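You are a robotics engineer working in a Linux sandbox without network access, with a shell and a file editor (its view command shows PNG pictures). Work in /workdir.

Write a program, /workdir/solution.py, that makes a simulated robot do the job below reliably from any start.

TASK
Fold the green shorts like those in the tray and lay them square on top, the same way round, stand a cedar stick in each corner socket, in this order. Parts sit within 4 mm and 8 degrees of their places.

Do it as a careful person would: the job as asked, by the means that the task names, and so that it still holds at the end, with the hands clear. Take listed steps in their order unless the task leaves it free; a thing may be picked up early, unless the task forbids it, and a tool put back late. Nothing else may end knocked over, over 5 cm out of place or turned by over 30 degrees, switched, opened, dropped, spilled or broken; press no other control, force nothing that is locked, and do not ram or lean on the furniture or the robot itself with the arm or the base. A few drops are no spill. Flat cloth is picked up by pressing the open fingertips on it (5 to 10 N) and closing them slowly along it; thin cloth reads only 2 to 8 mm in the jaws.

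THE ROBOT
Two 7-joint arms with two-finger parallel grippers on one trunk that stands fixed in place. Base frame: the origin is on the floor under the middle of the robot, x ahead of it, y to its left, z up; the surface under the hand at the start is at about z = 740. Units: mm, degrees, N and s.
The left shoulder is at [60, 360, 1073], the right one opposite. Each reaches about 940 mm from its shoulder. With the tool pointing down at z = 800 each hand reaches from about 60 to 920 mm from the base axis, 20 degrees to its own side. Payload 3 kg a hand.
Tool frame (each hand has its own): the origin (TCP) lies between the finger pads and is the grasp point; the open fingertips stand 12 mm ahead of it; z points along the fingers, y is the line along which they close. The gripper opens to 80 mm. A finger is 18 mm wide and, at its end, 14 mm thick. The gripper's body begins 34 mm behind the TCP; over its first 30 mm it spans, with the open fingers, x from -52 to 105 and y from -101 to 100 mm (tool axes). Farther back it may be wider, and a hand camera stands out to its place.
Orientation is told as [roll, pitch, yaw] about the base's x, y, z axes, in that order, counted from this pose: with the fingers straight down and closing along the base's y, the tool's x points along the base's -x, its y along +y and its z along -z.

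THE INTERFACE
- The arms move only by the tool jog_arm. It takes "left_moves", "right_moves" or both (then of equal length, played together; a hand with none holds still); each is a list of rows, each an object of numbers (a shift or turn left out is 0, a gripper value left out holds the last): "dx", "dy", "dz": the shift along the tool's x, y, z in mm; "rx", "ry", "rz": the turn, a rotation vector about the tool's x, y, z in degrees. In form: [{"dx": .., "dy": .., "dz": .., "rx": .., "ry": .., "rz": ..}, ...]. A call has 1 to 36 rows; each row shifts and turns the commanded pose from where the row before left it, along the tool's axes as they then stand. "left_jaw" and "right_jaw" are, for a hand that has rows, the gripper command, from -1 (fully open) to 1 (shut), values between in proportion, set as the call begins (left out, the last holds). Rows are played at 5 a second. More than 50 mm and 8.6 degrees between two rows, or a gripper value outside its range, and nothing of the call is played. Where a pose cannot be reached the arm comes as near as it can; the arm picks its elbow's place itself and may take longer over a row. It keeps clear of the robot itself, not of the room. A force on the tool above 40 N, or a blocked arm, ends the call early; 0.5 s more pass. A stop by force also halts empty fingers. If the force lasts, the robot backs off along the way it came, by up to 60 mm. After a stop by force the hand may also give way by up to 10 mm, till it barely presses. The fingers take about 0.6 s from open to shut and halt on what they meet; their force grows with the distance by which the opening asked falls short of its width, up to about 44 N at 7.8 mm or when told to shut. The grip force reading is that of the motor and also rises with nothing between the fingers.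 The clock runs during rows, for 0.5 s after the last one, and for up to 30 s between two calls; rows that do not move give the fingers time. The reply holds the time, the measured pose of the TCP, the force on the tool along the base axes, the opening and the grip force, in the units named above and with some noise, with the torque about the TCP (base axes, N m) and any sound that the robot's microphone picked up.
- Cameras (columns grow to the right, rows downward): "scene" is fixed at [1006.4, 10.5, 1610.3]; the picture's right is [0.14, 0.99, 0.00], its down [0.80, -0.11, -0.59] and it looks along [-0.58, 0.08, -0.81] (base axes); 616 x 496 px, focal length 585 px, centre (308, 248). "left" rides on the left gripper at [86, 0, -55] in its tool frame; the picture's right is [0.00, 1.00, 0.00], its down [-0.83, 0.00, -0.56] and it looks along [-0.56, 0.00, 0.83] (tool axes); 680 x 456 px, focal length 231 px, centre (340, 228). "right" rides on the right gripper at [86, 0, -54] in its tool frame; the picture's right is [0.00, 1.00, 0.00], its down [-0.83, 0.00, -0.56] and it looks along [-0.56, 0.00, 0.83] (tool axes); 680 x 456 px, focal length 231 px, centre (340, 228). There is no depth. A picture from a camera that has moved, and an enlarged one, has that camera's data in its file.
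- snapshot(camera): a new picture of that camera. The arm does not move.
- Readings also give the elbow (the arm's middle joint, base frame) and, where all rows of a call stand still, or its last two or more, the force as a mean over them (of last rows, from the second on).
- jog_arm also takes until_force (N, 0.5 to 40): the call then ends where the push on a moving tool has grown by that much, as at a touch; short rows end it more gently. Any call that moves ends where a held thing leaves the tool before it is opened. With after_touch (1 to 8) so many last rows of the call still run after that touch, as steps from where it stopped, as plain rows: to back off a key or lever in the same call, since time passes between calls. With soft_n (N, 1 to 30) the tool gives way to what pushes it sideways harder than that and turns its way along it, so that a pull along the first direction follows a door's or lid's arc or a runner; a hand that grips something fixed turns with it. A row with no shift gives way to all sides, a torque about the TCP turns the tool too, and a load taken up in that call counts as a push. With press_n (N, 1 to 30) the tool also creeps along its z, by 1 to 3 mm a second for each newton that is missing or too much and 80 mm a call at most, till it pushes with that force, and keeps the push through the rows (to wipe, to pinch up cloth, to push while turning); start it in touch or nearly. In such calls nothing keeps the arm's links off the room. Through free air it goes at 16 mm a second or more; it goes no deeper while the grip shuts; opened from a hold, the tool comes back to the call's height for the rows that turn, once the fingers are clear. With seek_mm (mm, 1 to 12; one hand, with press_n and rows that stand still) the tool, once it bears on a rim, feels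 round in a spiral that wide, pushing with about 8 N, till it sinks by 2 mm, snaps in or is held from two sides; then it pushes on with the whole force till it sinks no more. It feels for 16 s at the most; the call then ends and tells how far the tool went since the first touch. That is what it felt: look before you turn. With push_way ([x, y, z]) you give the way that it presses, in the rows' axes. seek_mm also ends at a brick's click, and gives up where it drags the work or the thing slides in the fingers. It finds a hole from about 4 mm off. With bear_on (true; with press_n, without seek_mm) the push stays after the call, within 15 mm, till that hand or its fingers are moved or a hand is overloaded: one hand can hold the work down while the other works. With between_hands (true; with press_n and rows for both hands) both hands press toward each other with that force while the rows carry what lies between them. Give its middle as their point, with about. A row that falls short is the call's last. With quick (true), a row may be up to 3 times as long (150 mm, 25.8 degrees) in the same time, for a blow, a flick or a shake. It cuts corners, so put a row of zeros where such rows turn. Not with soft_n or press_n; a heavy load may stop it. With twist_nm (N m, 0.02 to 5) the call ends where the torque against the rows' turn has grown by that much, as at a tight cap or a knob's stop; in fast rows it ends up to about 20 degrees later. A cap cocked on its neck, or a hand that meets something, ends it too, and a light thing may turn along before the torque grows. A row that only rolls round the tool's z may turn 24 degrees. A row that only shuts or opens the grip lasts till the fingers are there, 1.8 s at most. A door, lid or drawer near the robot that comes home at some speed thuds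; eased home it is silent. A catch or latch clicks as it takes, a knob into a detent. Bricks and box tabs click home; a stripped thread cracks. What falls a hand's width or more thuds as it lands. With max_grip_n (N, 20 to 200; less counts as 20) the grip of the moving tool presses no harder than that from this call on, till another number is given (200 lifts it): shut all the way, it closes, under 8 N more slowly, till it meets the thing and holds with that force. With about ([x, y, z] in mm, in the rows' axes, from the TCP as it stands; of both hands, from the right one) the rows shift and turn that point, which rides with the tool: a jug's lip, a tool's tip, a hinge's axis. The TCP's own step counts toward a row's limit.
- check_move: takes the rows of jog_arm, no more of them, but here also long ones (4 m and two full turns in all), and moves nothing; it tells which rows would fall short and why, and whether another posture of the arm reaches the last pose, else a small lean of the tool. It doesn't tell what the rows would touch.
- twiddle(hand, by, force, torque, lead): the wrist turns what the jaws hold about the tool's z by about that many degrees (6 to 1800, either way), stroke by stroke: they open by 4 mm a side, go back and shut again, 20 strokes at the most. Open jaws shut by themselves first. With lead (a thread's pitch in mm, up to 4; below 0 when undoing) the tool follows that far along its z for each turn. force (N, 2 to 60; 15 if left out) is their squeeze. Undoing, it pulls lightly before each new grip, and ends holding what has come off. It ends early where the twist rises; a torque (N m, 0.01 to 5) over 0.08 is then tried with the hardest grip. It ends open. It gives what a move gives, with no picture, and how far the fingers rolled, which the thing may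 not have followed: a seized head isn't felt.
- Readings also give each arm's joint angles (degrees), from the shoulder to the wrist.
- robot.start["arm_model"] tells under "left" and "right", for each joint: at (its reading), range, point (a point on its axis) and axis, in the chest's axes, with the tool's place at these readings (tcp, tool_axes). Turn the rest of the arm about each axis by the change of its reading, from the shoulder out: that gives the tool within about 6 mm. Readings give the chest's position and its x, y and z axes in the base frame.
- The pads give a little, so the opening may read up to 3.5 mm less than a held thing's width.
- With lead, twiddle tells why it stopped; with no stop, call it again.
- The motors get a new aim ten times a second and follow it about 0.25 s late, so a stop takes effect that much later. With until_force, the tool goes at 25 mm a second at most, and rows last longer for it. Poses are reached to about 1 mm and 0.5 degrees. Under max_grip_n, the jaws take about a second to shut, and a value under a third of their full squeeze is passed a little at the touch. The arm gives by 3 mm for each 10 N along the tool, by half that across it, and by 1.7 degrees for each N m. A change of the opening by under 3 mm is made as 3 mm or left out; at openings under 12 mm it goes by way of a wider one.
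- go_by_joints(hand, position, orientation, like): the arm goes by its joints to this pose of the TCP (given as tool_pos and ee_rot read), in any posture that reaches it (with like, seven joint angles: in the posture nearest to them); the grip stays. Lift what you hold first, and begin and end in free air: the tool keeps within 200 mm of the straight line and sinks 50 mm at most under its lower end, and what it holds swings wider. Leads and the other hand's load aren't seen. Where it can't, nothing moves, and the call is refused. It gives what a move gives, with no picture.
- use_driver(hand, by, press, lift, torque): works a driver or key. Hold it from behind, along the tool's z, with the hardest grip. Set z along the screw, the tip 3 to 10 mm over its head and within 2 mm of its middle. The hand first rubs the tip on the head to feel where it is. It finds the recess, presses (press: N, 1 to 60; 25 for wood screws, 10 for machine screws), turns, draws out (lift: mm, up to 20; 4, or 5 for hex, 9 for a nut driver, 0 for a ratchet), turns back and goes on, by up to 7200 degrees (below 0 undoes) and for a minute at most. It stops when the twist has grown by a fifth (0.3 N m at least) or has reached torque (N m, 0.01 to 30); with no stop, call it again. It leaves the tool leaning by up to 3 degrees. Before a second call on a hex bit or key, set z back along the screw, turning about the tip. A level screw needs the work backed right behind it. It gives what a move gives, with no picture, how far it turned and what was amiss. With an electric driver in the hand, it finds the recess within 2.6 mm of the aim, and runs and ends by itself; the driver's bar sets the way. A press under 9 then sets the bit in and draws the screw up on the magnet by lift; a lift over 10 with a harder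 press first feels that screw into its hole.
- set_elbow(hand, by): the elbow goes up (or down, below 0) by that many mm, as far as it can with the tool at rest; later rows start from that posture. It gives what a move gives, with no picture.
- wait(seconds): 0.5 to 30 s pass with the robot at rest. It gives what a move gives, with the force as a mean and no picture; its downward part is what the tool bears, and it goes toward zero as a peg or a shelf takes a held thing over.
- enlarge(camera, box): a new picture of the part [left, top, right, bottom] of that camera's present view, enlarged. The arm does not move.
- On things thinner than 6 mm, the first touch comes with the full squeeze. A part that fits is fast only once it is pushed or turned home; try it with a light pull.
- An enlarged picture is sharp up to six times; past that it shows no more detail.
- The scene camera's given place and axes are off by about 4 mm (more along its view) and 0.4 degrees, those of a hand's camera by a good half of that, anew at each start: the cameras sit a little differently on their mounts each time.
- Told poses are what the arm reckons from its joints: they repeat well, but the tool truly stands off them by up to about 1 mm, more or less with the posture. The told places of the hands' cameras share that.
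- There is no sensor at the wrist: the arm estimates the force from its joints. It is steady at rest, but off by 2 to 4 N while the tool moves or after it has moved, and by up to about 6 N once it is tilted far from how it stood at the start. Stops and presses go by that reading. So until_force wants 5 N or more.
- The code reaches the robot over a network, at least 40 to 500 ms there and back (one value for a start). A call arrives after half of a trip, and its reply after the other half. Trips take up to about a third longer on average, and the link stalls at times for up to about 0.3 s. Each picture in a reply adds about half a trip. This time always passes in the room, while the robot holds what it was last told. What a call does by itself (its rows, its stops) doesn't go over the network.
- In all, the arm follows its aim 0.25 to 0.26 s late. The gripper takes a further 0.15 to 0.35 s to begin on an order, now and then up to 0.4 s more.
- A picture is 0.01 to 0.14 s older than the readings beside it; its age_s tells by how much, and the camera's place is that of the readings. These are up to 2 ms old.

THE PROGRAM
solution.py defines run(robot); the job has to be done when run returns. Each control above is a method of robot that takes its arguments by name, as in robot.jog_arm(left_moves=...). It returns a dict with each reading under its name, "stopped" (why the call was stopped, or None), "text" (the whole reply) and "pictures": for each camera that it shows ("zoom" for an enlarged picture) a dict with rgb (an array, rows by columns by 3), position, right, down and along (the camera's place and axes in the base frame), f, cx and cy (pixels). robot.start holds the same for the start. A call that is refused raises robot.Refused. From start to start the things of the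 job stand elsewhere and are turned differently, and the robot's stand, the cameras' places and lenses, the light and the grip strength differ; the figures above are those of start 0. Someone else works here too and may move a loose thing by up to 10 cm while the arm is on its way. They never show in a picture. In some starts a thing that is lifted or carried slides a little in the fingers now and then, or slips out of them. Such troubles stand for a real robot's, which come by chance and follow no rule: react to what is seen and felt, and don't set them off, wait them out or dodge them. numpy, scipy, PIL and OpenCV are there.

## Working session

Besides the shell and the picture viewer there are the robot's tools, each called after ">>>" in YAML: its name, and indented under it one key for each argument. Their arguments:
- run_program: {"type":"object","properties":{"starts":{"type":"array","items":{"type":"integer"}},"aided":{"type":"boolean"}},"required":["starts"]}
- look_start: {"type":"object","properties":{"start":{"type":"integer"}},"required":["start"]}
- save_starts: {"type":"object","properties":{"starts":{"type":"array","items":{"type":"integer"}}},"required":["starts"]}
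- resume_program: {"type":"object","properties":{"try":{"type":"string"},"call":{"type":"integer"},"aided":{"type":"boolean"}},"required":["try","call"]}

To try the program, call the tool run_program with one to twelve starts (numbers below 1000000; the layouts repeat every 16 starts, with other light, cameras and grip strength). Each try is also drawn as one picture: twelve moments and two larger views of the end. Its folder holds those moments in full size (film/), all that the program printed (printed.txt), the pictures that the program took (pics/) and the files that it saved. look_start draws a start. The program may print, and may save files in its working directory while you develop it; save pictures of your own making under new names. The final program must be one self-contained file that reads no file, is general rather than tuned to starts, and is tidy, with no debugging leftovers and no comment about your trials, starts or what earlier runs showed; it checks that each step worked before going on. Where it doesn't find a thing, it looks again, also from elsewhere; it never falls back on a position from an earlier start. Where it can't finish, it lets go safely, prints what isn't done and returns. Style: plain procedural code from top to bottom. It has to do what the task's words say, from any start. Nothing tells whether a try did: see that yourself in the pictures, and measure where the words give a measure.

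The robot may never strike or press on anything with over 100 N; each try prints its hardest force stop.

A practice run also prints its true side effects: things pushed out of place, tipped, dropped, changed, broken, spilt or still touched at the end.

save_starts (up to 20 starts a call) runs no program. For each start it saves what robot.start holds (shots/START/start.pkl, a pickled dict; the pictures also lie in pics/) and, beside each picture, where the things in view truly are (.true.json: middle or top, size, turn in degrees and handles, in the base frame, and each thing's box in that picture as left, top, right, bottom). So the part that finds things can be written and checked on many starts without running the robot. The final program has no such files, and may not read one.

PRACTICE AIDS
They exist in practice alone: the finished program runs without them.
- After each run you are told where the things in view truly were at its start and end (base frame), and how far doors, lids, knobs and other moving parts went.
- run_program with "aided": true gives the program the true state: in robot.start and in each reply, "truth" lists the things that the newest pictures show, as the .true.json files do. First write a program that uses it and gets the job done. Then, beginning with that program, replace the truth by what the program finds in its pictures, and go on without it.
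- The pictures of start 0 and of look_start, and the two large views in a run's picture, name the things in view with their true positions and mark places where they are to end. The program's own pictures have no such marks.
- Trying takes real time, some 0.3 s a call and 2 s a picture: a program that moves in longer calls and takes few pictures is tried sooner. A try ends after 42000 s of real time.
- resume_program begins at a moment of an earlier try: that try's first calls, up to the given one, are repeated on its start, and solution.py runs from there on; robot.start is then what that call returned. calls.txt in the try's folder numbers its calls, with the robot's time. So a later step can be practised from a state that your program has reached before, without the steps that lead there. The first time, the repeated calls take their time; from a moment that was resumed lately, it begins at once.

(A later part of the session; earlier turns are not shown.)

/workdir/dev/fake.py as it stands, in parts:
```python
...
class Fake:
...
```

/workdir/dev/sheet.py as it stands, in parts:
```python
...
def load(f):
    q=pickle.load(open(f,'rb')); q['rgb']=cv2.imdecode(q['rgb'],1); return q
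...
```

View /workdir/tmp/s.png

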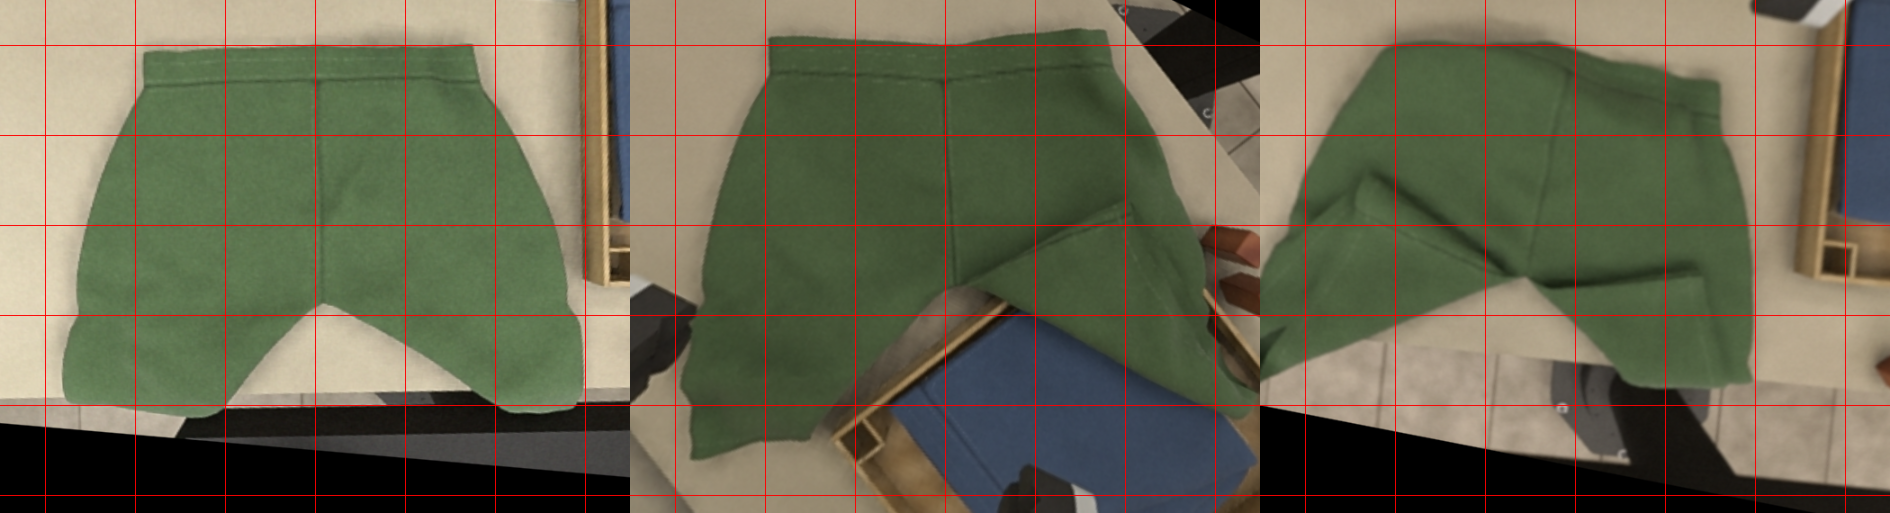

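```bash
cd /workdir && cat dev/core_motion.py && cat dev/hook.py
```

```text
import numpy as np
import cv2
from scipy import ndimage
from scipy.optimize import least_squares, minimize
from scipy.spatial.transform import Rotation

HANDS = ('left', 'right')
SIDE = {'left': 1.0, 'right': -1.0}
SHOULDER = {'left': np.array([60.0, 360.0, 1073.0]), 'right': np.array([60.0, -360.0, 1073.0])}
TOOL_DOWN = np.diag([-1.0, 1.0, -1.0])
CAMERA_AT = np.array([85.5, 0.0, -54.5])
CAMERA_AXES = np.array([[0.0, 1.0, 0.0], [-0.8269, 0.0, -0.5624], [-0.5624, 0.0, 0.8269]]).T
CAMERA_TILT = 34.2
TABLE = 740.0
FINGERTIP = 12.0
EASY_REACH = 695.0

state = {}


# ---------------------------------------------------------------- motion
# A pose is (x, y, z, yaw, lean_x, lean_y): the tool points down, is turned by
# yaw, and its fingers are then leant toward (lean_x, lean_y), all in degrees.

def unit(degrees):
    return np.array([np.cos(np.radians(degrees)), np.sin(np.radians(degrees))])


def heading(vector):
    return np.degrees(np.arctan2(vector[1], vector[0]))


def wrap(angle, period=360.0):
    return (angle + period / 2) % period - period / 2


def pose(xy, z, yaw, lean=(0.0, 0.0)):
    return np.array([xy[0], xy[1], z, yaw, lean[0], lean[1]], float)


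def raised(p, dz):
    return p + [0, 0, dz, 0, 0, 0]


def tool_axes(p):
    lean = Rotation.from_rotvec([p[5], -p[4], 0.0], degrees=True)
    return (lean * Rotation.from_euler('z', p[3], degrees=True)).as_matrix() @ TOOL_DOWN


def pose_of(hand):
    reply = state['reply']
    turn = Rotation.from_euler('xyz', reply[hand + '_ee_rot'], degrees=True)
    fingers = turn.apply([0.0, 0.0, -1.0])
    lean = np.degrees(np.arccos(np.clip(-fingers[2], -1, 1))) * unit(heading(fingers))
    upright = Rotation.from_rotvec([-lean[1], lean[0], 0.0], degrees=True) * turn
    yaw = heading(upright.apply([1.0, 0.0, 0.0]))
    last = state['yaw'][hand]
    return np.array([*reply[hand + '_tool_pos'], last + wrap(yaw - last), *lean])


def opening(hand):
    return state['reply'][hand + '_grip_width']


def jaw(width):
    return float(np.clip(1 - width / 40.0, -1, 1))


def jog(**arguments):
    state['reply'] = state['robot'].jog_arm(**arguments)
    return state['reply']


def step_between(a, b):
    axes = tool_axes(a)
    return axes.T @ (b[:3] - a[:3]), Rotation.from_matrix(axes.T @ tool_axes(b)).as_rotvec(degrees=True)


def move(ways, step=48.0, ease=2, rest=0, **options):
    """Takes each hand in `ways` through its poses, leg by leg together. True unless a stop ended it."""
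    ways = {hand: np.array([pose_of(hand), *poses]) for hand, poses in ways.items()}
    cost = 1e-6
    for way in ways.values():
        legs = np.diff(way, axis=0)
        turn = np.hypot(legs[:, 3], np.linalg.norm(legs[:, 4:], axis=1))
        cost = np.maximum(cost, np.maximum(np.linalg.norm(legs[:, :3], axis=1) / step, turn / 8.0))
    marks = np.r_[0.0, np.cumsum(cost)]
    count = int(np.ceil(marks[-1]))
    while True:
        speed = np.convolve(np.ones(count), np.ones(ease))
        along = np.r_[0.0, np.cumsum(speed) / speed.sum(), np.ones(rest)] * marks[-1]
        paths = {hand: np.column_stack([np.interp(along, marks, column) for column in way.T]) for hand, way in ways.items()}
        steps = {hand: [step_between(a, b) for a, b in zip(path, path[1:])] for hand, path in paths.items()}
        if all(np.linalg.norm(turn) < 8.5 for rows in steps.values() for _, turn in rows):
            break
        count += 1
    for first in range(0, len(along) - 1, 36):
        moves = {hand + '_moves': [dict(zip(('dx', 'dy', 'dz', 'rx', 'ry', 'rz'), map(float, [*shift, *turn])))
                                   for shift, turn in rows[first:first + 36]] for hand, rows in steps.items()}
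        reply = jog(**moves, **options)
        for hand, path in paths.items():
            state['yaw'][hand] = path[min(first + 36, len(path) - 1), 3]
        if reply['stopped']:
            return False
    return True


def spin(hand, yaw, rest=1):
    """Turns an upright tool about the vertical to this yaw."""
    turn = yaw - pose_of(hand)[3]
    speed = np.convolve(np.ones(int(abs(turn) // 23) + 1), np.ones(3))
    rows = [{'rz': float(-turn * share)} for share in speed / speed.sum()]
    jog(**{hand + '_moves': rows + [{'dz': 0.0}] * rest})
    state['yaw'][hand] = yaw


def grip(widths, rows=1, **options):
    for hand, width in widths.items():
        options[hand + '_moves'] = [{'dz': 0.0}] * rows
        options[hand + '_jaw'] = jaw(width)
    return jog(**options)


def stretch(hand, p):
    """How far the wrist is from the shoulder in this pose."""
    fingers = tool_axes(p)[:, 2]
    out = p[:3] - 207 * fingers - SHOULDER[hand]
    return np.hypot(out @ fingers, np.linalg.norm(np.cross(out, fingers)) - 88)


def reaching(hand, p, most=45.0, way=None):
    """The pose, leant along `way` (else away from the shoulder) as little as brings it within easy reach."""
    way = unit(heading(p[:2] - SHOULDER[hand][:2])) if way is None else way
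    leant = [p + [0, 0, 0, 0, *(angle * way)] for angle in np.arange(0.0, most + 1, 2.0)]
    return min(leant, key=lambda q: max(stretch(hand, q), EASY_REACH))


def camera_pose(point, yaw, lean):
    """The tool pose that puts the hand's camera at this point."""
    p = pose(point, point[2], yaw, lean)
    p[:3] -= tool_axes(p) @ CAMERA_AT
    return p


def viewpoint(hand, xy, z, height):
    """A pose from which the hand's camera looks down at the place, as steeply as the arm's reach allows."""
    yaw = heading(np.asarray(xy) - SHOULDER[hand][:2])
    for slant in range(0, 62, 2):
        p = camera_pose([*(xy - height * np.tan(np.radians(slant)) * unit(yaw)), z + height], yaw, (slant - 22) * unit(yaw))
        if stretch(hand, p) < EASY_REACH:
            break
    return p


# ---------------------------------------------------------------- pictures

def project(picture, points):
    offset = np.asarray(points, float) - picture['position']
    depth = offset @ picture['along']
    return np.stack([picture['cx'] + picture['f'] * (offset @ picture['right']) / depth,
                     picture['cy'] + picture['f'] * (offset @ picture['down']) / depth], axis=-1)


def rays(picture, pixels):
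    pixels = np.asarray(pixels, float)
    return (picture['along'] + (pixels[..., :1] - picture['cx']) / picture['f'] * picture['right']
            + (pixels[..., 1:] - picture['cy']) / picture['f'] * picture['down'])


def on_level(picture, pixels, z):
    ray = rays(picture, pixels)
    return picture['position'] + ray * (z - picture['position'][2]) / ray[..., 2:]


def snapshot(hand):
    return state['robot'].snapshot(camera=hand)['pictures'][hand]


def close_up(hand, point, radius):
    """An enlarged picture that shows `radius` mm above and below the point."""
    p = pose_of(hand)
    axes = tool_axes(p)
    x, y, depth = (axes @ CAMERA_AXES).T @ (np.asarray(point, float) - p[:3] - axes @ CAMERA_AT)
    wide = state['robot'].start['pictures'][hand]
    height, width = wide['rgb'].shape[:2]
    half = np.clip(wide['f'] * radius / depth, height / 12, height / 2 - 1)
    column = np.clip(wide['cx'] + wide['f'] * x / depth, half, width - half)
    row = np.clip(wide['cy'] + wide['f'] * y / depth, half, height - half)
    box = [int(column - half), int(row - half), int(column + half), int(row + half)]
    return state['robot'].enlarge(camera=hand, box=box)['pictures']['zoom']


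# ======== dev hook ========
import pickle, json as _json
class Spy:
    def __init__(s, robot):
        s.r = robot; s.start = robot.start; s.Refused = robot.Refused; s.n = 0; s.log = open('log.txt', 'w'); s.truth = robot.start.get('truth'); s.t = 0; s.tag = ''
    def note(s, *a):
        s.log.write('# ' + ' '.join(str(np.round(x, 1).tolist()) if isinstance(x, (np.ndarray, float, np.floating)) else str(x) for x in a) + '\n'); s.log.flush()
    def __getattr__(s, name):
        def call(**kw):
            r = getattr(s.r, name)(**kw); s.n += 1
            s.t = r.get('clock', s.t)
            opts = {k: (round(v, 2) if isinstance(v, float) else v) for k, v in kw.items() if not k.endswith('_moves')}
            line = f'{s.n} t={s.t} {name} {opts}'
            for h in HANDS:
                if h + '_moves' in kw or kw.get('hand') == h:
                    if h + '_tool_pos' in r:
                        line += f" | {h[0].upper()}[{len(kw.get(h + '_moves', []))}] {r[h + '_tool_pos']} {r[h + '_ee_rot']} F{r[h + '_contact_force']} w{r[h + '_grip_width']} q{[int(q) for q in r[h + '_joint angles']]}"
            if r.get('stopped'): line += ' STOP ' + r['stopped'][:80]
            for l in r['text'].split('\n'):
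                if 'short' in l or 'sound' in l or 'heard' in l or 'left the' in l or 'slid' in l: line += ' !! ' + l[:150]
            if r.get('pictures'):
                s.truth = r.get('truth')
                for c, p in r['pictures'].items():
                    q = dict(p); q['rgb'] = cv2.imencode('.png', p['rgb'])[1]; q['truth'] = s.truth; q['tag'] = s.tag; q['hands'] = {h: pose_of(h) for h in HANDS}
                    pickle.dump(q, open(f'p{s.n:03d}.pkl', 'wb'))
                line += ' tag=' + s.tag
                for t in s.truth or []:
                    if 'own_corners' in t: line += f" TRUE H{[[int(v) for v in c] for c in t['own_corners'][:2]]} W{[[int(v) for v in c] for c in t['own_corners'][2:]]} N{[int(v) for v in t['neck']]} top{t['top_z']} open{t['lies_open']}"
            s.log.write(line + '\n'); s.log.flush()
            return r
        return call
def begin(robot):
    spy = Spy(robot)
    state.update(robot=spy, reply=robot.start, yaw={'left': -70.0, 'right': 70.0})
    return spy
def true(name):
    return [t for t in state['robot'].truth if t['name'] == name]
def log(*a):
    state['robot'].note(*a)
def tag(t):
    state['robot'].tag = t
def G():
    return true('green shorts')[0]
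def hang_views(holder, taker, ztip, yaws, name):
    hp = pose_of(holder); s = SIDE[taker]
    for y in yaws:
        if abs(y - pose_of(holder)[3]) > 2: spin(holder, y)
        tag(name); close_up(taker, [hp[0], hp[1], ztip + 70], 130)
```

```bash
cd /workdir && cat dev/e7.py && cat dev/fake.py && cat tmp/f6.py && ls runs* -d 2>/dev/null; ls
```

```text
VAR = VARS
def both(*pairs, **kw):
    return move({h: [p[h] for p in pairs] for h in pairs[0]}, **kw)
def pinch(ps, width, name, force=7, slow=False):
    move({h: [raised(p, 110), raised(p, 12)] for h, p in ps.items()}, **{h + '_jaw': jaw(width) for h in ps})
    grip({h: width for h in ps}, rows=6, press_n=force)
    grip({h: 0 for h in ps}, rows=2, press_n=force, max_grip_n=100 if slow else 200)
    tag(name); [snapshot(h) for h in ps]
def top(hand, xy, r, name, height=420, others={}):
    move({hand: [raised(pose_of(hand), 110), viewpoint(hand, np.array(xy), TABLE, height)], **others})
    tag(name); snapshot(hand); return close_up(hand, [xy[0], xy[1], TABLE], r)
def corners():
    c = np.array(G()['own_corners']); return c[:2], c[2:], np.array(G()['neck'])
def run(robot):
    spy = begin(robot)
    width, force, slow = VAR.get(robot.start['left_tool_pos'][0], (40, 7, 0)); log('variant', width, force, slow)
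    T0 = np.array(true('storage tray')[0]['centre'][:2]); B = np.array(true('folded blue shorts')[0]['centre'][:2]); xe = T0[0] - 320
    T = np.array([min(T0[0], 675), -170.0]) if T0[0] > 640 else T0
    shifted = np.any(T != T0); B = B + T - T0
    sticks = {tuple(t['centre']): t for t in true('cedar stick')}.values(); spots = [(max(T0[0] - 270, 450) + 70 * i, T0[1] - 335) for i in (3, 2, 1, 0)]
    for t in sorted(sticks, key=lambda t: t['centre'][1]):
        c = np.array(t['centre'])
        if c[1] - T[1] > 90 or shifted:
            p = pose(c, 787, wrap(t['yaw'], 90)); move({'right': [raised(p, 90), p]}, right_jaw=jaw(55)); grip({'right': 0})
            q = pose(spots.pop(0), 788, 0); move({'right': [raised(p, 75), raised(q, 75), q]}, ease=3); grip({'right': 55}); move({'right': [raised(q, 70)]})
    rest = pose((450, T[1] - 60), 1020, 60)
    xy = np.array(G()['centre'][:2]); way = unit(50); S = np.array([max(xe + 125, 450), T[1] + 300])
    move({'left': [pose(xy, 870, 0), pose(xy, 772, 0)], 'right': [rest, rest]}, left_jaw=jaw(70), right_jaw=-1)
    grip({'left': 0})
    def trail(start, way, length, laid, yaw):
        marks = [(0, length + 25), (35, length - 35), (110, length - 65), (laid + 70, length - laid + 15)]
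        return [reaching('left', pose(start + way * a, TABLE + h, yaw), 50) for a, h in marks]
    S1 = S + [0, 130]; path = trail(S1, unit(70), 400, 290, 0)
    move({'left': [pose(xy, 1130, 0), path[0]]}, ease=4); move({'left': path[1:]}, step=40, ease=3)
    grip({'left': 60})
    top('left', S1 + unit(70) * 130, 220, 'lay1')
    if shifted:
        ps = {h: pose(T0 + [-197.5, 110 * SIDE[h]], 772, -90 * SIDE[h]) for h in HANDS}
        move({h: [raised(p, 110), p] for h, p in ps.items()}, left_jaw=jaw(36), right_jaw=jaw(36)); grip({'left': 0, 'right': 0})
        move({h: [p + [*(T - T0), 0, 0, 0, 0]] for h, p in ps.items()}, step=20, ease=3); grip({'left': 36, 'right': 36})
        move({'left': [raised(pose_of('left'), 120)], 'right': [raised(pose_of('right'), 120)]})
        top('left', S1 + unit(70) * 130, 220, 'lay1b', others={'right': [rest, rest]})
    H, W, N = corners(); k = int(np.argmin(H[:, :2] @ unit(70))); axis = np.array(G()['centre'][:2]) - H[k, :2]; axis /= np.linalg.norm(axis)
    yaw = heading(axis); p = pose(H[k, :2] + axis * 28, 756, yaw)
    pinch({'left': p}, 44, 'h1', force, slow)
    if opening('left') < 1: print('missed H1'); return
    path = trail(S, way, 680, 250, -20)
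    move({'left': [pose(p[:2] + axis * 60, 1000, yaw), reaching('left', pose(p[:2] + axis * 100, 1400, -20), 50), path[0]]}, ease=5, rest=2); move({'left': path[1:]}, step=40, ease=3)
    top('right', S + way * 70, 170, 'lay2', 330)
    H, W, N = corners(); c = H[1 - k, :2]; axis = S + way * 300 - c; axis /= np.linalg.norm(axis)
    p = reaching('right', pose(c + axis * 28, 756, heading(axis)), 20, axis)
    pinch({'right': p}, 44, 'h2', force, slow)
    if opening('right') < 1: print('missed H2'); return
    yc = T[1] + 490; xn = max(xe + 315, 660)
    def hems(x, z):
        return {h: reaching(h, pose((x, yc + SIDE[h] * 285), z, -90 * SIDE[h]), 80) for h in HANDS}
    both({'left': pose_of('left') + [-40, 0, 60, -20, 0, 0], 'right': raised(p, 200)}, hems(xn - 100, 1290), hems(xn + 65, 1225), ease=4, rest=2)
    tag('stretched'); snapshot('left'); snapshot('right'); snapshot('scene')
    both(hems(xn + 35, 1150), hems(xn - 50, 1115), hems(xn - 300, 900), hems(xn - 385, 850), step=35, ease=3)
    grip({'left': 80, 'right': 80})
    aside = {'right': [raised(pose_of('right'), 150), pose((430, T[1] + 50), 1000, 90)]}
    top('left', (xn - 170, yc), 270, 'flat', 480, aside)
    H, W, N = corners(); W = W[np.argsort(W[:, 1])][:, :2]; N = N[:2]
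    if np.linalg.norm(W[1] - W[0]) < 300: print('waist not flat', W); return
    eu = (W[1] - W[0]) / np.linalg.norm(W[1] - W[0]); ev = np.array([-eu[1], eu[0]]); yaw = heading(eu) - 90
    ps = {h: pose(N + ev * 276 + SIDE[h] * eu * SEAM, 756, yaw - 90 * SIDE[h]) for h in HANDS}
    pinch(ps, width, 'seams', force, slow)
    xf = max(xe + 25, 400)
    def seams(x, z):
        return {h: reaching(h, pose((x, yc + SIDE[h] * (SEAM + 3)), z, -90 * SIDE[h], (15, 0)), 60 if z > 880 else 5, unit(0)) for h in HANDS}
    both({h: raised(p, 150) for h, p in ps.items()}, seams(xf + 130, 1080), seams(xf + 330, 1050), ease=4, rest=2)
    tag('crosshang'); snapshot('left'); snapshot('right'); snapshot('scene')
    both(seams(xf + 305, 990), seams(xf + 250, 935), seams(xf + 180, 900), seams(xf + 70, 815), seams(xf + 15, 770), step=30, ease=3)
    grip({'left': 44, 'right': 44})
    aside = {'right': [raised(pose_of('right'), 150), pose((430, T[1] + 50), 1000, 90)]}
    top('left', (xf + 140, yc), 270, 'crossed', 480, aside)
    H, W, N = corners(); W = W[np.argsort(W[:, 1])][:, :2]; N = N[:2]
    eu = (W[1] - W[0]) / np.linalg.norm(W[1] - W[0]); ev = np.array([-eu[1], eu[0]]); yaw = heading(eu) - 90; span = 225
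    ps = {'left': reaching('left', pose(N + ev * 20, 756, yaw, -ev * 10), 10, -ev), 'right': pose(N + ev * (20 + span), 758, yaw + 180, -ev * 38)}
    pinch(ps, width, 'spine', force, slow)
    def tent(x, y, z, roll=0.0):
        return {h: pose((x - (h == 'right') * span, y), z, 180 * (h == 'right'), (np.linalg.norm(ps[h][4:]), -roll)) for h in HANDS}
    xb = B[0] + 137 - 20; yb = B[1] + 156 - 20; x1 = min(xb, 670)
    both({h: raised(p, 200) for h, p in ps.items()}, tent(min(ps['left'][0], 720), yc - 60, 1130), tent(x1, yb - 150, 1135, 30), tent(x1, yb - 265, 1125, 55), ease=4, rest=2)
    tag('tent'); snapshot('left'); snapshot('right'); snapshot('scene')
    both(tent(x1, yb - 245, 1040, 55), tent(x1, yb - 170, 970, 50), tent((x1 + xb) / 2, yb - 60, 865, 35), tent(xb, yb, 812, 18), step=30, ease=3)
    tag('placed'); snapshot('left'); snapshot('right'); snapshot('scene')
    grip({'left': 44, 'right': 44})
    move({h: [raised(pose_of(h), 120)] for h in HANDS})
    top('right', B, 200, 'end', 420, {'left': [pose((550, 150), 1000, 0), pose((450, 250), 1050, 0)]})
# kinematic stand-in: checks rows, reach and joint limits offline (no physics)
import sys,pickle,json,numpy as np,os
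sys.path.insert(0,'/workdir/dev'); import kin
from scipy.spatial.transform import Rotation as Rot
class Refused(Exception): pass
class Fake:
    Refused=Refused
    def __init__(s,k):
        s.start=pickle.load(open(f'/workdir/shots/{k}/start.pkl','rb')); th={}
        for c in ('scene','left','right'):
            for t in json.load(open(f'/workdir/shots/{k}/pics/000_{c}.true.json'))['things']: th[(t['name'],tuple(t['centre']))]=t
        s.start['truth']=list(th.values()); s.r=dict(s.start); s.r['pictures']={}
        s.q={h:np.array(s.start[h+'_joint angles']) for h in ('left','right')}
    def jog_arm(s,**kw):
        n=0
        for h in ('left','right'):
            if h+'_moves' not in kw: continue
            p=np.array(s.r[h+'_tool_pos'],float); R=Rot.from_euler('xyz',s.r[h+'_ee_rot'],degrees=True).as_matrix()@np.diag([-1.,1,-1]); worst=(0,0); n=len(kw[h+'_moves']); assert 1<=n<=36
            for row in kw[h+'_moves']:
                d=np.array([row.get(k,0) for k in('dx','dy','dz')]); w=np.array([row.get(k,0) for k in('rx','ry','rz')],float)
                assert np.linalg.norm(d)<=50 and (np.linalg.norm(w)<=8.6 or (abs(w[2])<=24 and not w[:2].any() and not d.any())),row
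                p=p+R@d; R=R@Rot.from_rotvec(w,degrees=True).as_matrix()
                s.q[h],e,a=kin.ik(h,p,R,s.q[h],iters=40); worst=max(worst,(round(e),round(a)))
            if worst[0]>2 or worst[1]>1: print('   SHORT',h,worst,p.round(),s.q[h].round())
            s.r[h+'_tool_pos']=p.round(1).tolist(); s.r[h+'_ee_rot']=Rot.from_matrix(R@np.diag([-1.,1,-1])).as_euler('xyz',degrees=True).round(2).tolist(); s.r[h+'_joint angles']=s.q[h].tolist()
            if h+'_jaw' in kw: s.r[h+'_grip_width']=max(3,(1-kw[h+'_jaw'])*40)
        s.r['clock']=round(s.r['clock']+n*.2+.8,1); return dict(s.r)
    def snapshot(s,camera):
        s.r['clock']=round(s.r['clock']+.4,1); return dict(s.r,pictures={camera:s.start['pictures'][camera]})
    def enlarge(s,camera,box):
        s.r['clock']=round(s.r['clock']+.4,1); return dict(s.r,pictures={'zoom':s.start['pictures'][camera]})
import sys,os; sys.path.insert(0,'/workdir/dev'); os.makedirs('/workdir/tmp/fk',exist_ok=True); os.chdir('/workdir/tmp/fk')
from fake import Fake
src=open('/workdir/solution.py').read()
for k in map(int,sys.argv[1:]):
    ns={}; exec(src,ns); np=ns['np']; r=Fake(k); print('start',k)
    T=[t for t in r.start['truth'] if t['name']=='storage tray'][0]['centre']; g=[t for t in r.start['truth'] if t['name']=='green shorts'][0]
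    diag=ns['VAR'][r.start['left_tool_pos'][0]][0]; xe=T[0]-320
    def G():
        t=ns['state']['robot'].tag; P=ns['pose_of']; u=ns['unit']
        ev=u(-53) if diag else u(180); eu=u(37) if diag else u(90); N=np.array([max(xe+150,470),T[1]+440]) if diag else np.array([min(xe+400,665),T[1]+470])
        def mk(N,eu,ev,s): 
            f=lambda a,b:[*(N+eu*a+ev*b),745]
            return dict(own_corners=[f(290*s,440),f(-290,440),f(185*s,0),f(-185,0)],neck=f(0,0),centre=f(-50,200),top_z=0,lies_open=0)
        if t in('hang1','aim','near','hang2'):
            h='left' if P('left')[2]>1300 else 'right'; p=P(h); return dict(own_corners=[[p[0]+40,p[1],990],[p[0]-40,p[1],995],[p[0],p[1],1100],[p[0],p[1],1100]])
        if t=='flat': return mk(N,eu,ev,1)
        if t=='halved': return mk(N+eu*(50 if diag else 10),eu,ev,-1)
        if t=='end1': return mk(np.array(T[:2])+[133,152],u(90),u(180),-1)
        if t=='long': return mk(np.array([710,T[1]+470]),u(90),u(180),-1)
        return g
    ns['G']=G
    old=ns['tag']; ns['tag']=lambda t:(old(t),print(' .',t,end=''))
    ns['run'](r); print(r.r['clock'])
runs
dev
pics
runs
shots
solution.py
start0
tmp
```

View /workdir/start0/pics/000_scene.png

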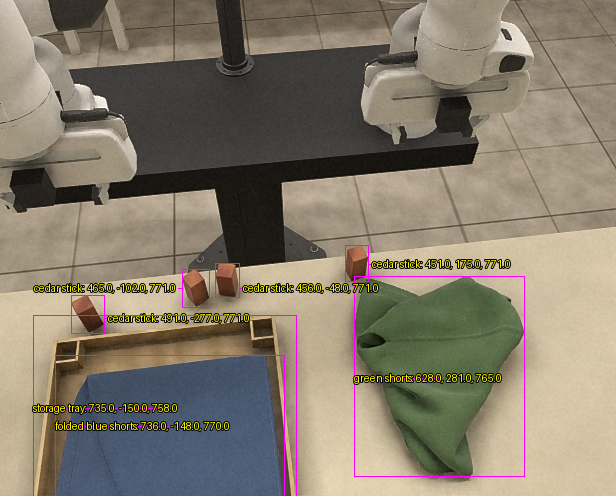

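```bash
cd /workdir && cat shots/0/pics/000_scene.true.json | python3 -c "
import json,sys
d=json.load(sys.stdin)
for t in d['things']: print(t)
print({k:v for k,v in d.items() if k!='things'})"; ls runs tmp dev; cat dev/sheet.py dev/lg.py
```

```text
{'name': 'green shorts', 'centre': [628.0, 281.0, 765.0], 'corners': [[813.0, 278.0, 751.0], [543.0, 430.0, 745.0], [467.0, 193.0, 742.0], [788.0, 203.0, 764.0]], 'top_z': 818.0, 'own_corners': [[675.0, 215.0, 741.0], [645.0, 353.0, 741.0], [623.0, 319.0, 773.0], [645.0, 284.0, 750.0]], 'lies_open': 0.25, 'neck': [637.0, 391.0, 751.0], 'box': [354, 276, 524, 476]}
{'name': 'cedar stick', 'centre': [456.0, -48.0, 771.0], 'size': [28.0, 28.0, 62.0], 'yaw': -107.0, 'tilt': 0, 'foot_top_z': [740.0, 802.0], 'box': [215, 263, 239, 297]}
{'name': 'cedar stick', 'centre': [465.0, -102.0, 771.0], 'size': [28.0, 28.0, 62.0], 'yaw': -147.0, 'tilt': 0, 'foot_top_z': [740.0, 802.0], 'box': [182, 269, 209, 307]}
{'name': 'cedar stick', 'centre': [451.0, 175.0, 771.0], 'size': [28.0, 28.0, 62.0], 'yaw': 14.0, 'tilt': 0, 'foot_top_z': [740.0, 802.0], 'box': [345, 245, 368, 281]}
{'name': 'cedar stick', 'centre': [491.0, -277.0, 771.0], 'size': [28.0, 28.0, 62.0], 'yaw': 28.0, 'tilt': 0, 'foot_top_z': [740.0, 802.0], 'box': [71, 295, 104, 333]}
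{'name': 'folded blue shorts', 'centre': [736.0, -148.0, 770.0], 'size': [317.0, 278.0, 16.0], 'yaw': -89.0, 'tilt': 0, 'foot_top_z': [762.0, 778.0], 'box': [55, 355, 284, 496]}
{'name': 'folded beige shorts', 'centre': [720.0, -159.0, 754.0], 'size': [317.0, 278.0, 16.0], 'yaw': -91.0, 'tilt': 0, 'foot_top_z': [743.0, 764.0]}
{'name': 'storage tray', 'centre': [735.0, -150.0, 758.0], 'size': [350.0, 400.0, 36.0], 'yaw': -90.0, 'tilt': 0, 'foot_top_z': [740.0, 776.0], 'box': [33, 315, 296, 496]}
{'time_s': 0.0}
dev:
base.py
core_motion.py
e1.py
e2.py
e3.py
e4.py
e5.py
e6.py
e7.py
fake.py
hook.py
kin.py
lg.py
mont.py
qs.py
sheet.py

runs:
002_start9
003_start9
004_start9
005_start10
005_start15
005_start9
006_start10
006_start11
006_start12
006_start14
006_start15
006_start4
006_start5
006_start9
007_start10
007_start11
007_start15
007_start25
007_start26
007_start27
007_start31
007_start9
009_start10
009_start11
009_start15
009_start25
009_start26
009_start27
009_start31
009_start42
009_start43
009_start47
009_start58
009_start9

tmp:
f
f6.py
fk
lanes
m.png
m2.png
m_a.png
m_b.png
mont.py
s.png
s2.png
tr.py
tr2.py
# usage: sheet.py out cols width tag[,tag] rundirs...   (tags may carry :index)
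import sys,glob,pickle,cv2,numpy as np
def load(f):
    q=pickle.load(open(f,'rb')); q['rgb']=cv2.imdecode(q['rgb'],1); return q
def pics(d,tag):
    out=[]
    for f in sorted(glob.glob(d+'/p[0-9]*.pkl')):
        q=pickle.load(open(f,'rb'))
        if q['tag']==tag or tag=='*':
            q['rgb']=cv2.imdecode(q['rgb'],1); q['name']=d.split('start')[-1].strip('/')+' '+f[-7:-4]+' '+q['tag']; out.append(q)
    return out
def sheet(out,cols,w,items,gamma=0.8):
    ims=[]; h=int(w*items[0][0].shape[0]/items[0][0].shape[1])
    for im,name in items:
        s=min(w/im.shape[1],h/im.shape[0]); im=cv2.resize(im,None,fx=s,fy=s,interpolation=cv2.INTER_AREA if s<1 else cv2.INTER_CUBIC)
        c=np.zeros((h,w,3),np.uint8); im=im[:h,:w]; c[:im.shape[0],:im.shape[1]]=(255*(im[...,::-1]/255.)**gamma).astype(np.uint8)
        cv2.putText(c,name,(3,13),0,0.45,(0,0,0),3); cv2.putText(c,name,(3,13),0,0.45,(0,255,255),1); ims.append(c)
    while len(ims)%cols: ims.append(np.zeros_like(ims[0]))
    cv2.imwrite(out,np.vstack([np.hstack(ims[i:i+cols]) for i in range(0,len(ims),cols)]))
if __name__=='__main__':
    items=[]
    for d in sys.argv[5:]:
        for t in sys.argv[4].split(','):
            ps=pics(d,t.split(':')[0])
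            if ':' in t:
                i=int(t.split(':')[1]); ps=[ps[i]] if -len(ps)<=i<len(ps) else [dict(rgb=np.zeros((456,680,3),np.uint8),name='-')]
            items+=[(p['rgb'],p['name']) for p in ps]
    sheet(sys.argv[1],int(sys.argv[2]),int(sys.argv[3]),items)
# usage: lg.py tags rundirs : for each tag, the last jog before it (openings) and the truth
import sys,re
tags=sys.argv[1].split(',')
for d in sys.argv[2:]:
    last={}; seen=set(); print(d.split('start')[-1])
    for l in open(d+'/log.txt'):
        for m in re.finditer(r'\| ([LR])\[\d+\] \[([^\]]*)\] \[[^\]]*\] F\[([^\]]*)\] w([\d.]+)',l):
            last[m[1]]=f"{m[1]}{[round(float(v)) for v in m[2].split(',')]} Fz{m[3].split(',')[2].strip()} w{m[4]}".replace(', ',',')
        m=re.search(r'tag=(\w+)(.*)',l)
        if m and m[1] in tags and m[1] not in seen and 'TRUE' in l:
            seen.add(m[1]); print('  ',m[1],last.get('L'),last.get('R'),m[2].replace(', ',',').replace('TRUE ','').split(' top')[0])
```

```bash
cd /workdir && python3 - <<'E'
s=open('dev/e7.py').read()
V={503.7:(40,7,0),508.6:(60,7,0),534.8:(40,12,0),502.1:(60,12,1),499.5:(60,7,1),452.5:(40,7,1),542.3:(60,12,0),614.7:(40,12,1),619.5:(60,7,0),516.3:(60,12,1),638.5:(40,7,0),551.8:(60,7,1)}
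s=s.replace('VAR = VARS','VAR = '+repr(V)+'\nSEAM = 250')
open('dev/e7.py','w').write(s)
E
cat dev/core_motion.py dev/hook.py dev/e7.py > solution.py
cat > tmp/f7.py <<'E'
import sys,os; sys.path.insert(0,'/workdir/dev'); os.makedirs('/workdir/tmp/fk',exist_ok=True); os.chdir('/workdir/tmp/fk')
from fake import Fake
src=open('/workdir/solution.py').read()
for k in map(int,sys.argv[1:]):
    ns={}; exec(src,ns); np=ns['np']; r=Fake(k); print('start',k)
    T0=np.array([t for t in r.start['truth'] if t['name']=='storage tray'][0]['centre'][:2]); g=[t for t in r.start['truth'] if t['name']=='green shorts'][0]
    T=np.array([min(T0[0],675),-170.]) if T0[0]>640 else T0
    xe=T0[0]-320; S=np.array([max(xe+125,450),T[1]+300]); yc=T[1]+490; xn=max(xe+315,660); xf=max(xe+25,400)
    def G():
        t=ns['state']['robot'].tag; u=ns['unit']
        def mk(N,eu,ev): 
            f=lambda a,b:[*(N+eu*a+ev*b),745]
            return dict(own_corners=[f(290,440),f(-290,440),f(185,0),f(-185,0)],neck=f(0,0),centre=f(0,200),top_z=0,lies_open=0)
        if t in('lay1','lay1b'):
            a=S+[0,130]; return dict(own_corners=[[*a,745],[*(a+[30,20]),745],[0,0,0],[0,0,0]],neck=[0,0,0],centre=[*(a+u(70)*150),745])
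        if t=='lay2': return dict(own_corners=[[*S,745],[*S,745],[0,0,0],[0,0,0]],neck=[0,0,0],centre=[0,0,0])
        if t=='flat': return mk(np.array([xn+40,yc]),u(90),u(180))
        if t=='crossed': return mk(np.array([xf+280,yc]),u(90),u(180))
        return g
    ns['G']=G
    old=ns['tag']; ns['tag']=lambda t:(old(t),print(' .',t,end=''))
    ns['run'](r); print(r.r['clock'])
E
time python3 tmp/f7.py 9 11 0 6 12 3
```

```text
start 9
 . lay1 . h1 . lay2 . h2 . stretched . flat . seams . crosshang . crossed . spine . tent . placed . end124.4
start 11
 . lay1 . h1 . lay2 . h2 . stretched . flat . seams . crosshang . crossed . spine . tent . placed . end135.0
start 0
 . lay1 . lay1b . h1 . lay2 . h2 . stretched . flat . seams . crosshang . crossed . spine . tent . placed . end169.2
start 6
 . lay1 . lay1b . h1 . lay2 . h2 . stretched . flat . seams . crosshang . crossed . spine . tent . placed . end168.4
start 12
 . lay1 . lay1b . h1 . lay2 . h2 . stretched . flat . seams . crosshang . crossed . spine . tent . placed . end168.0
start 3
 . lay1 . lay1b . h1 . lay2 . h2 . stretched . flat . seams . crosshang . crossed . spine . tent . placed . end170.0
real	0m6.898s
user	0m6.674s
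sys	0m0.240s
```

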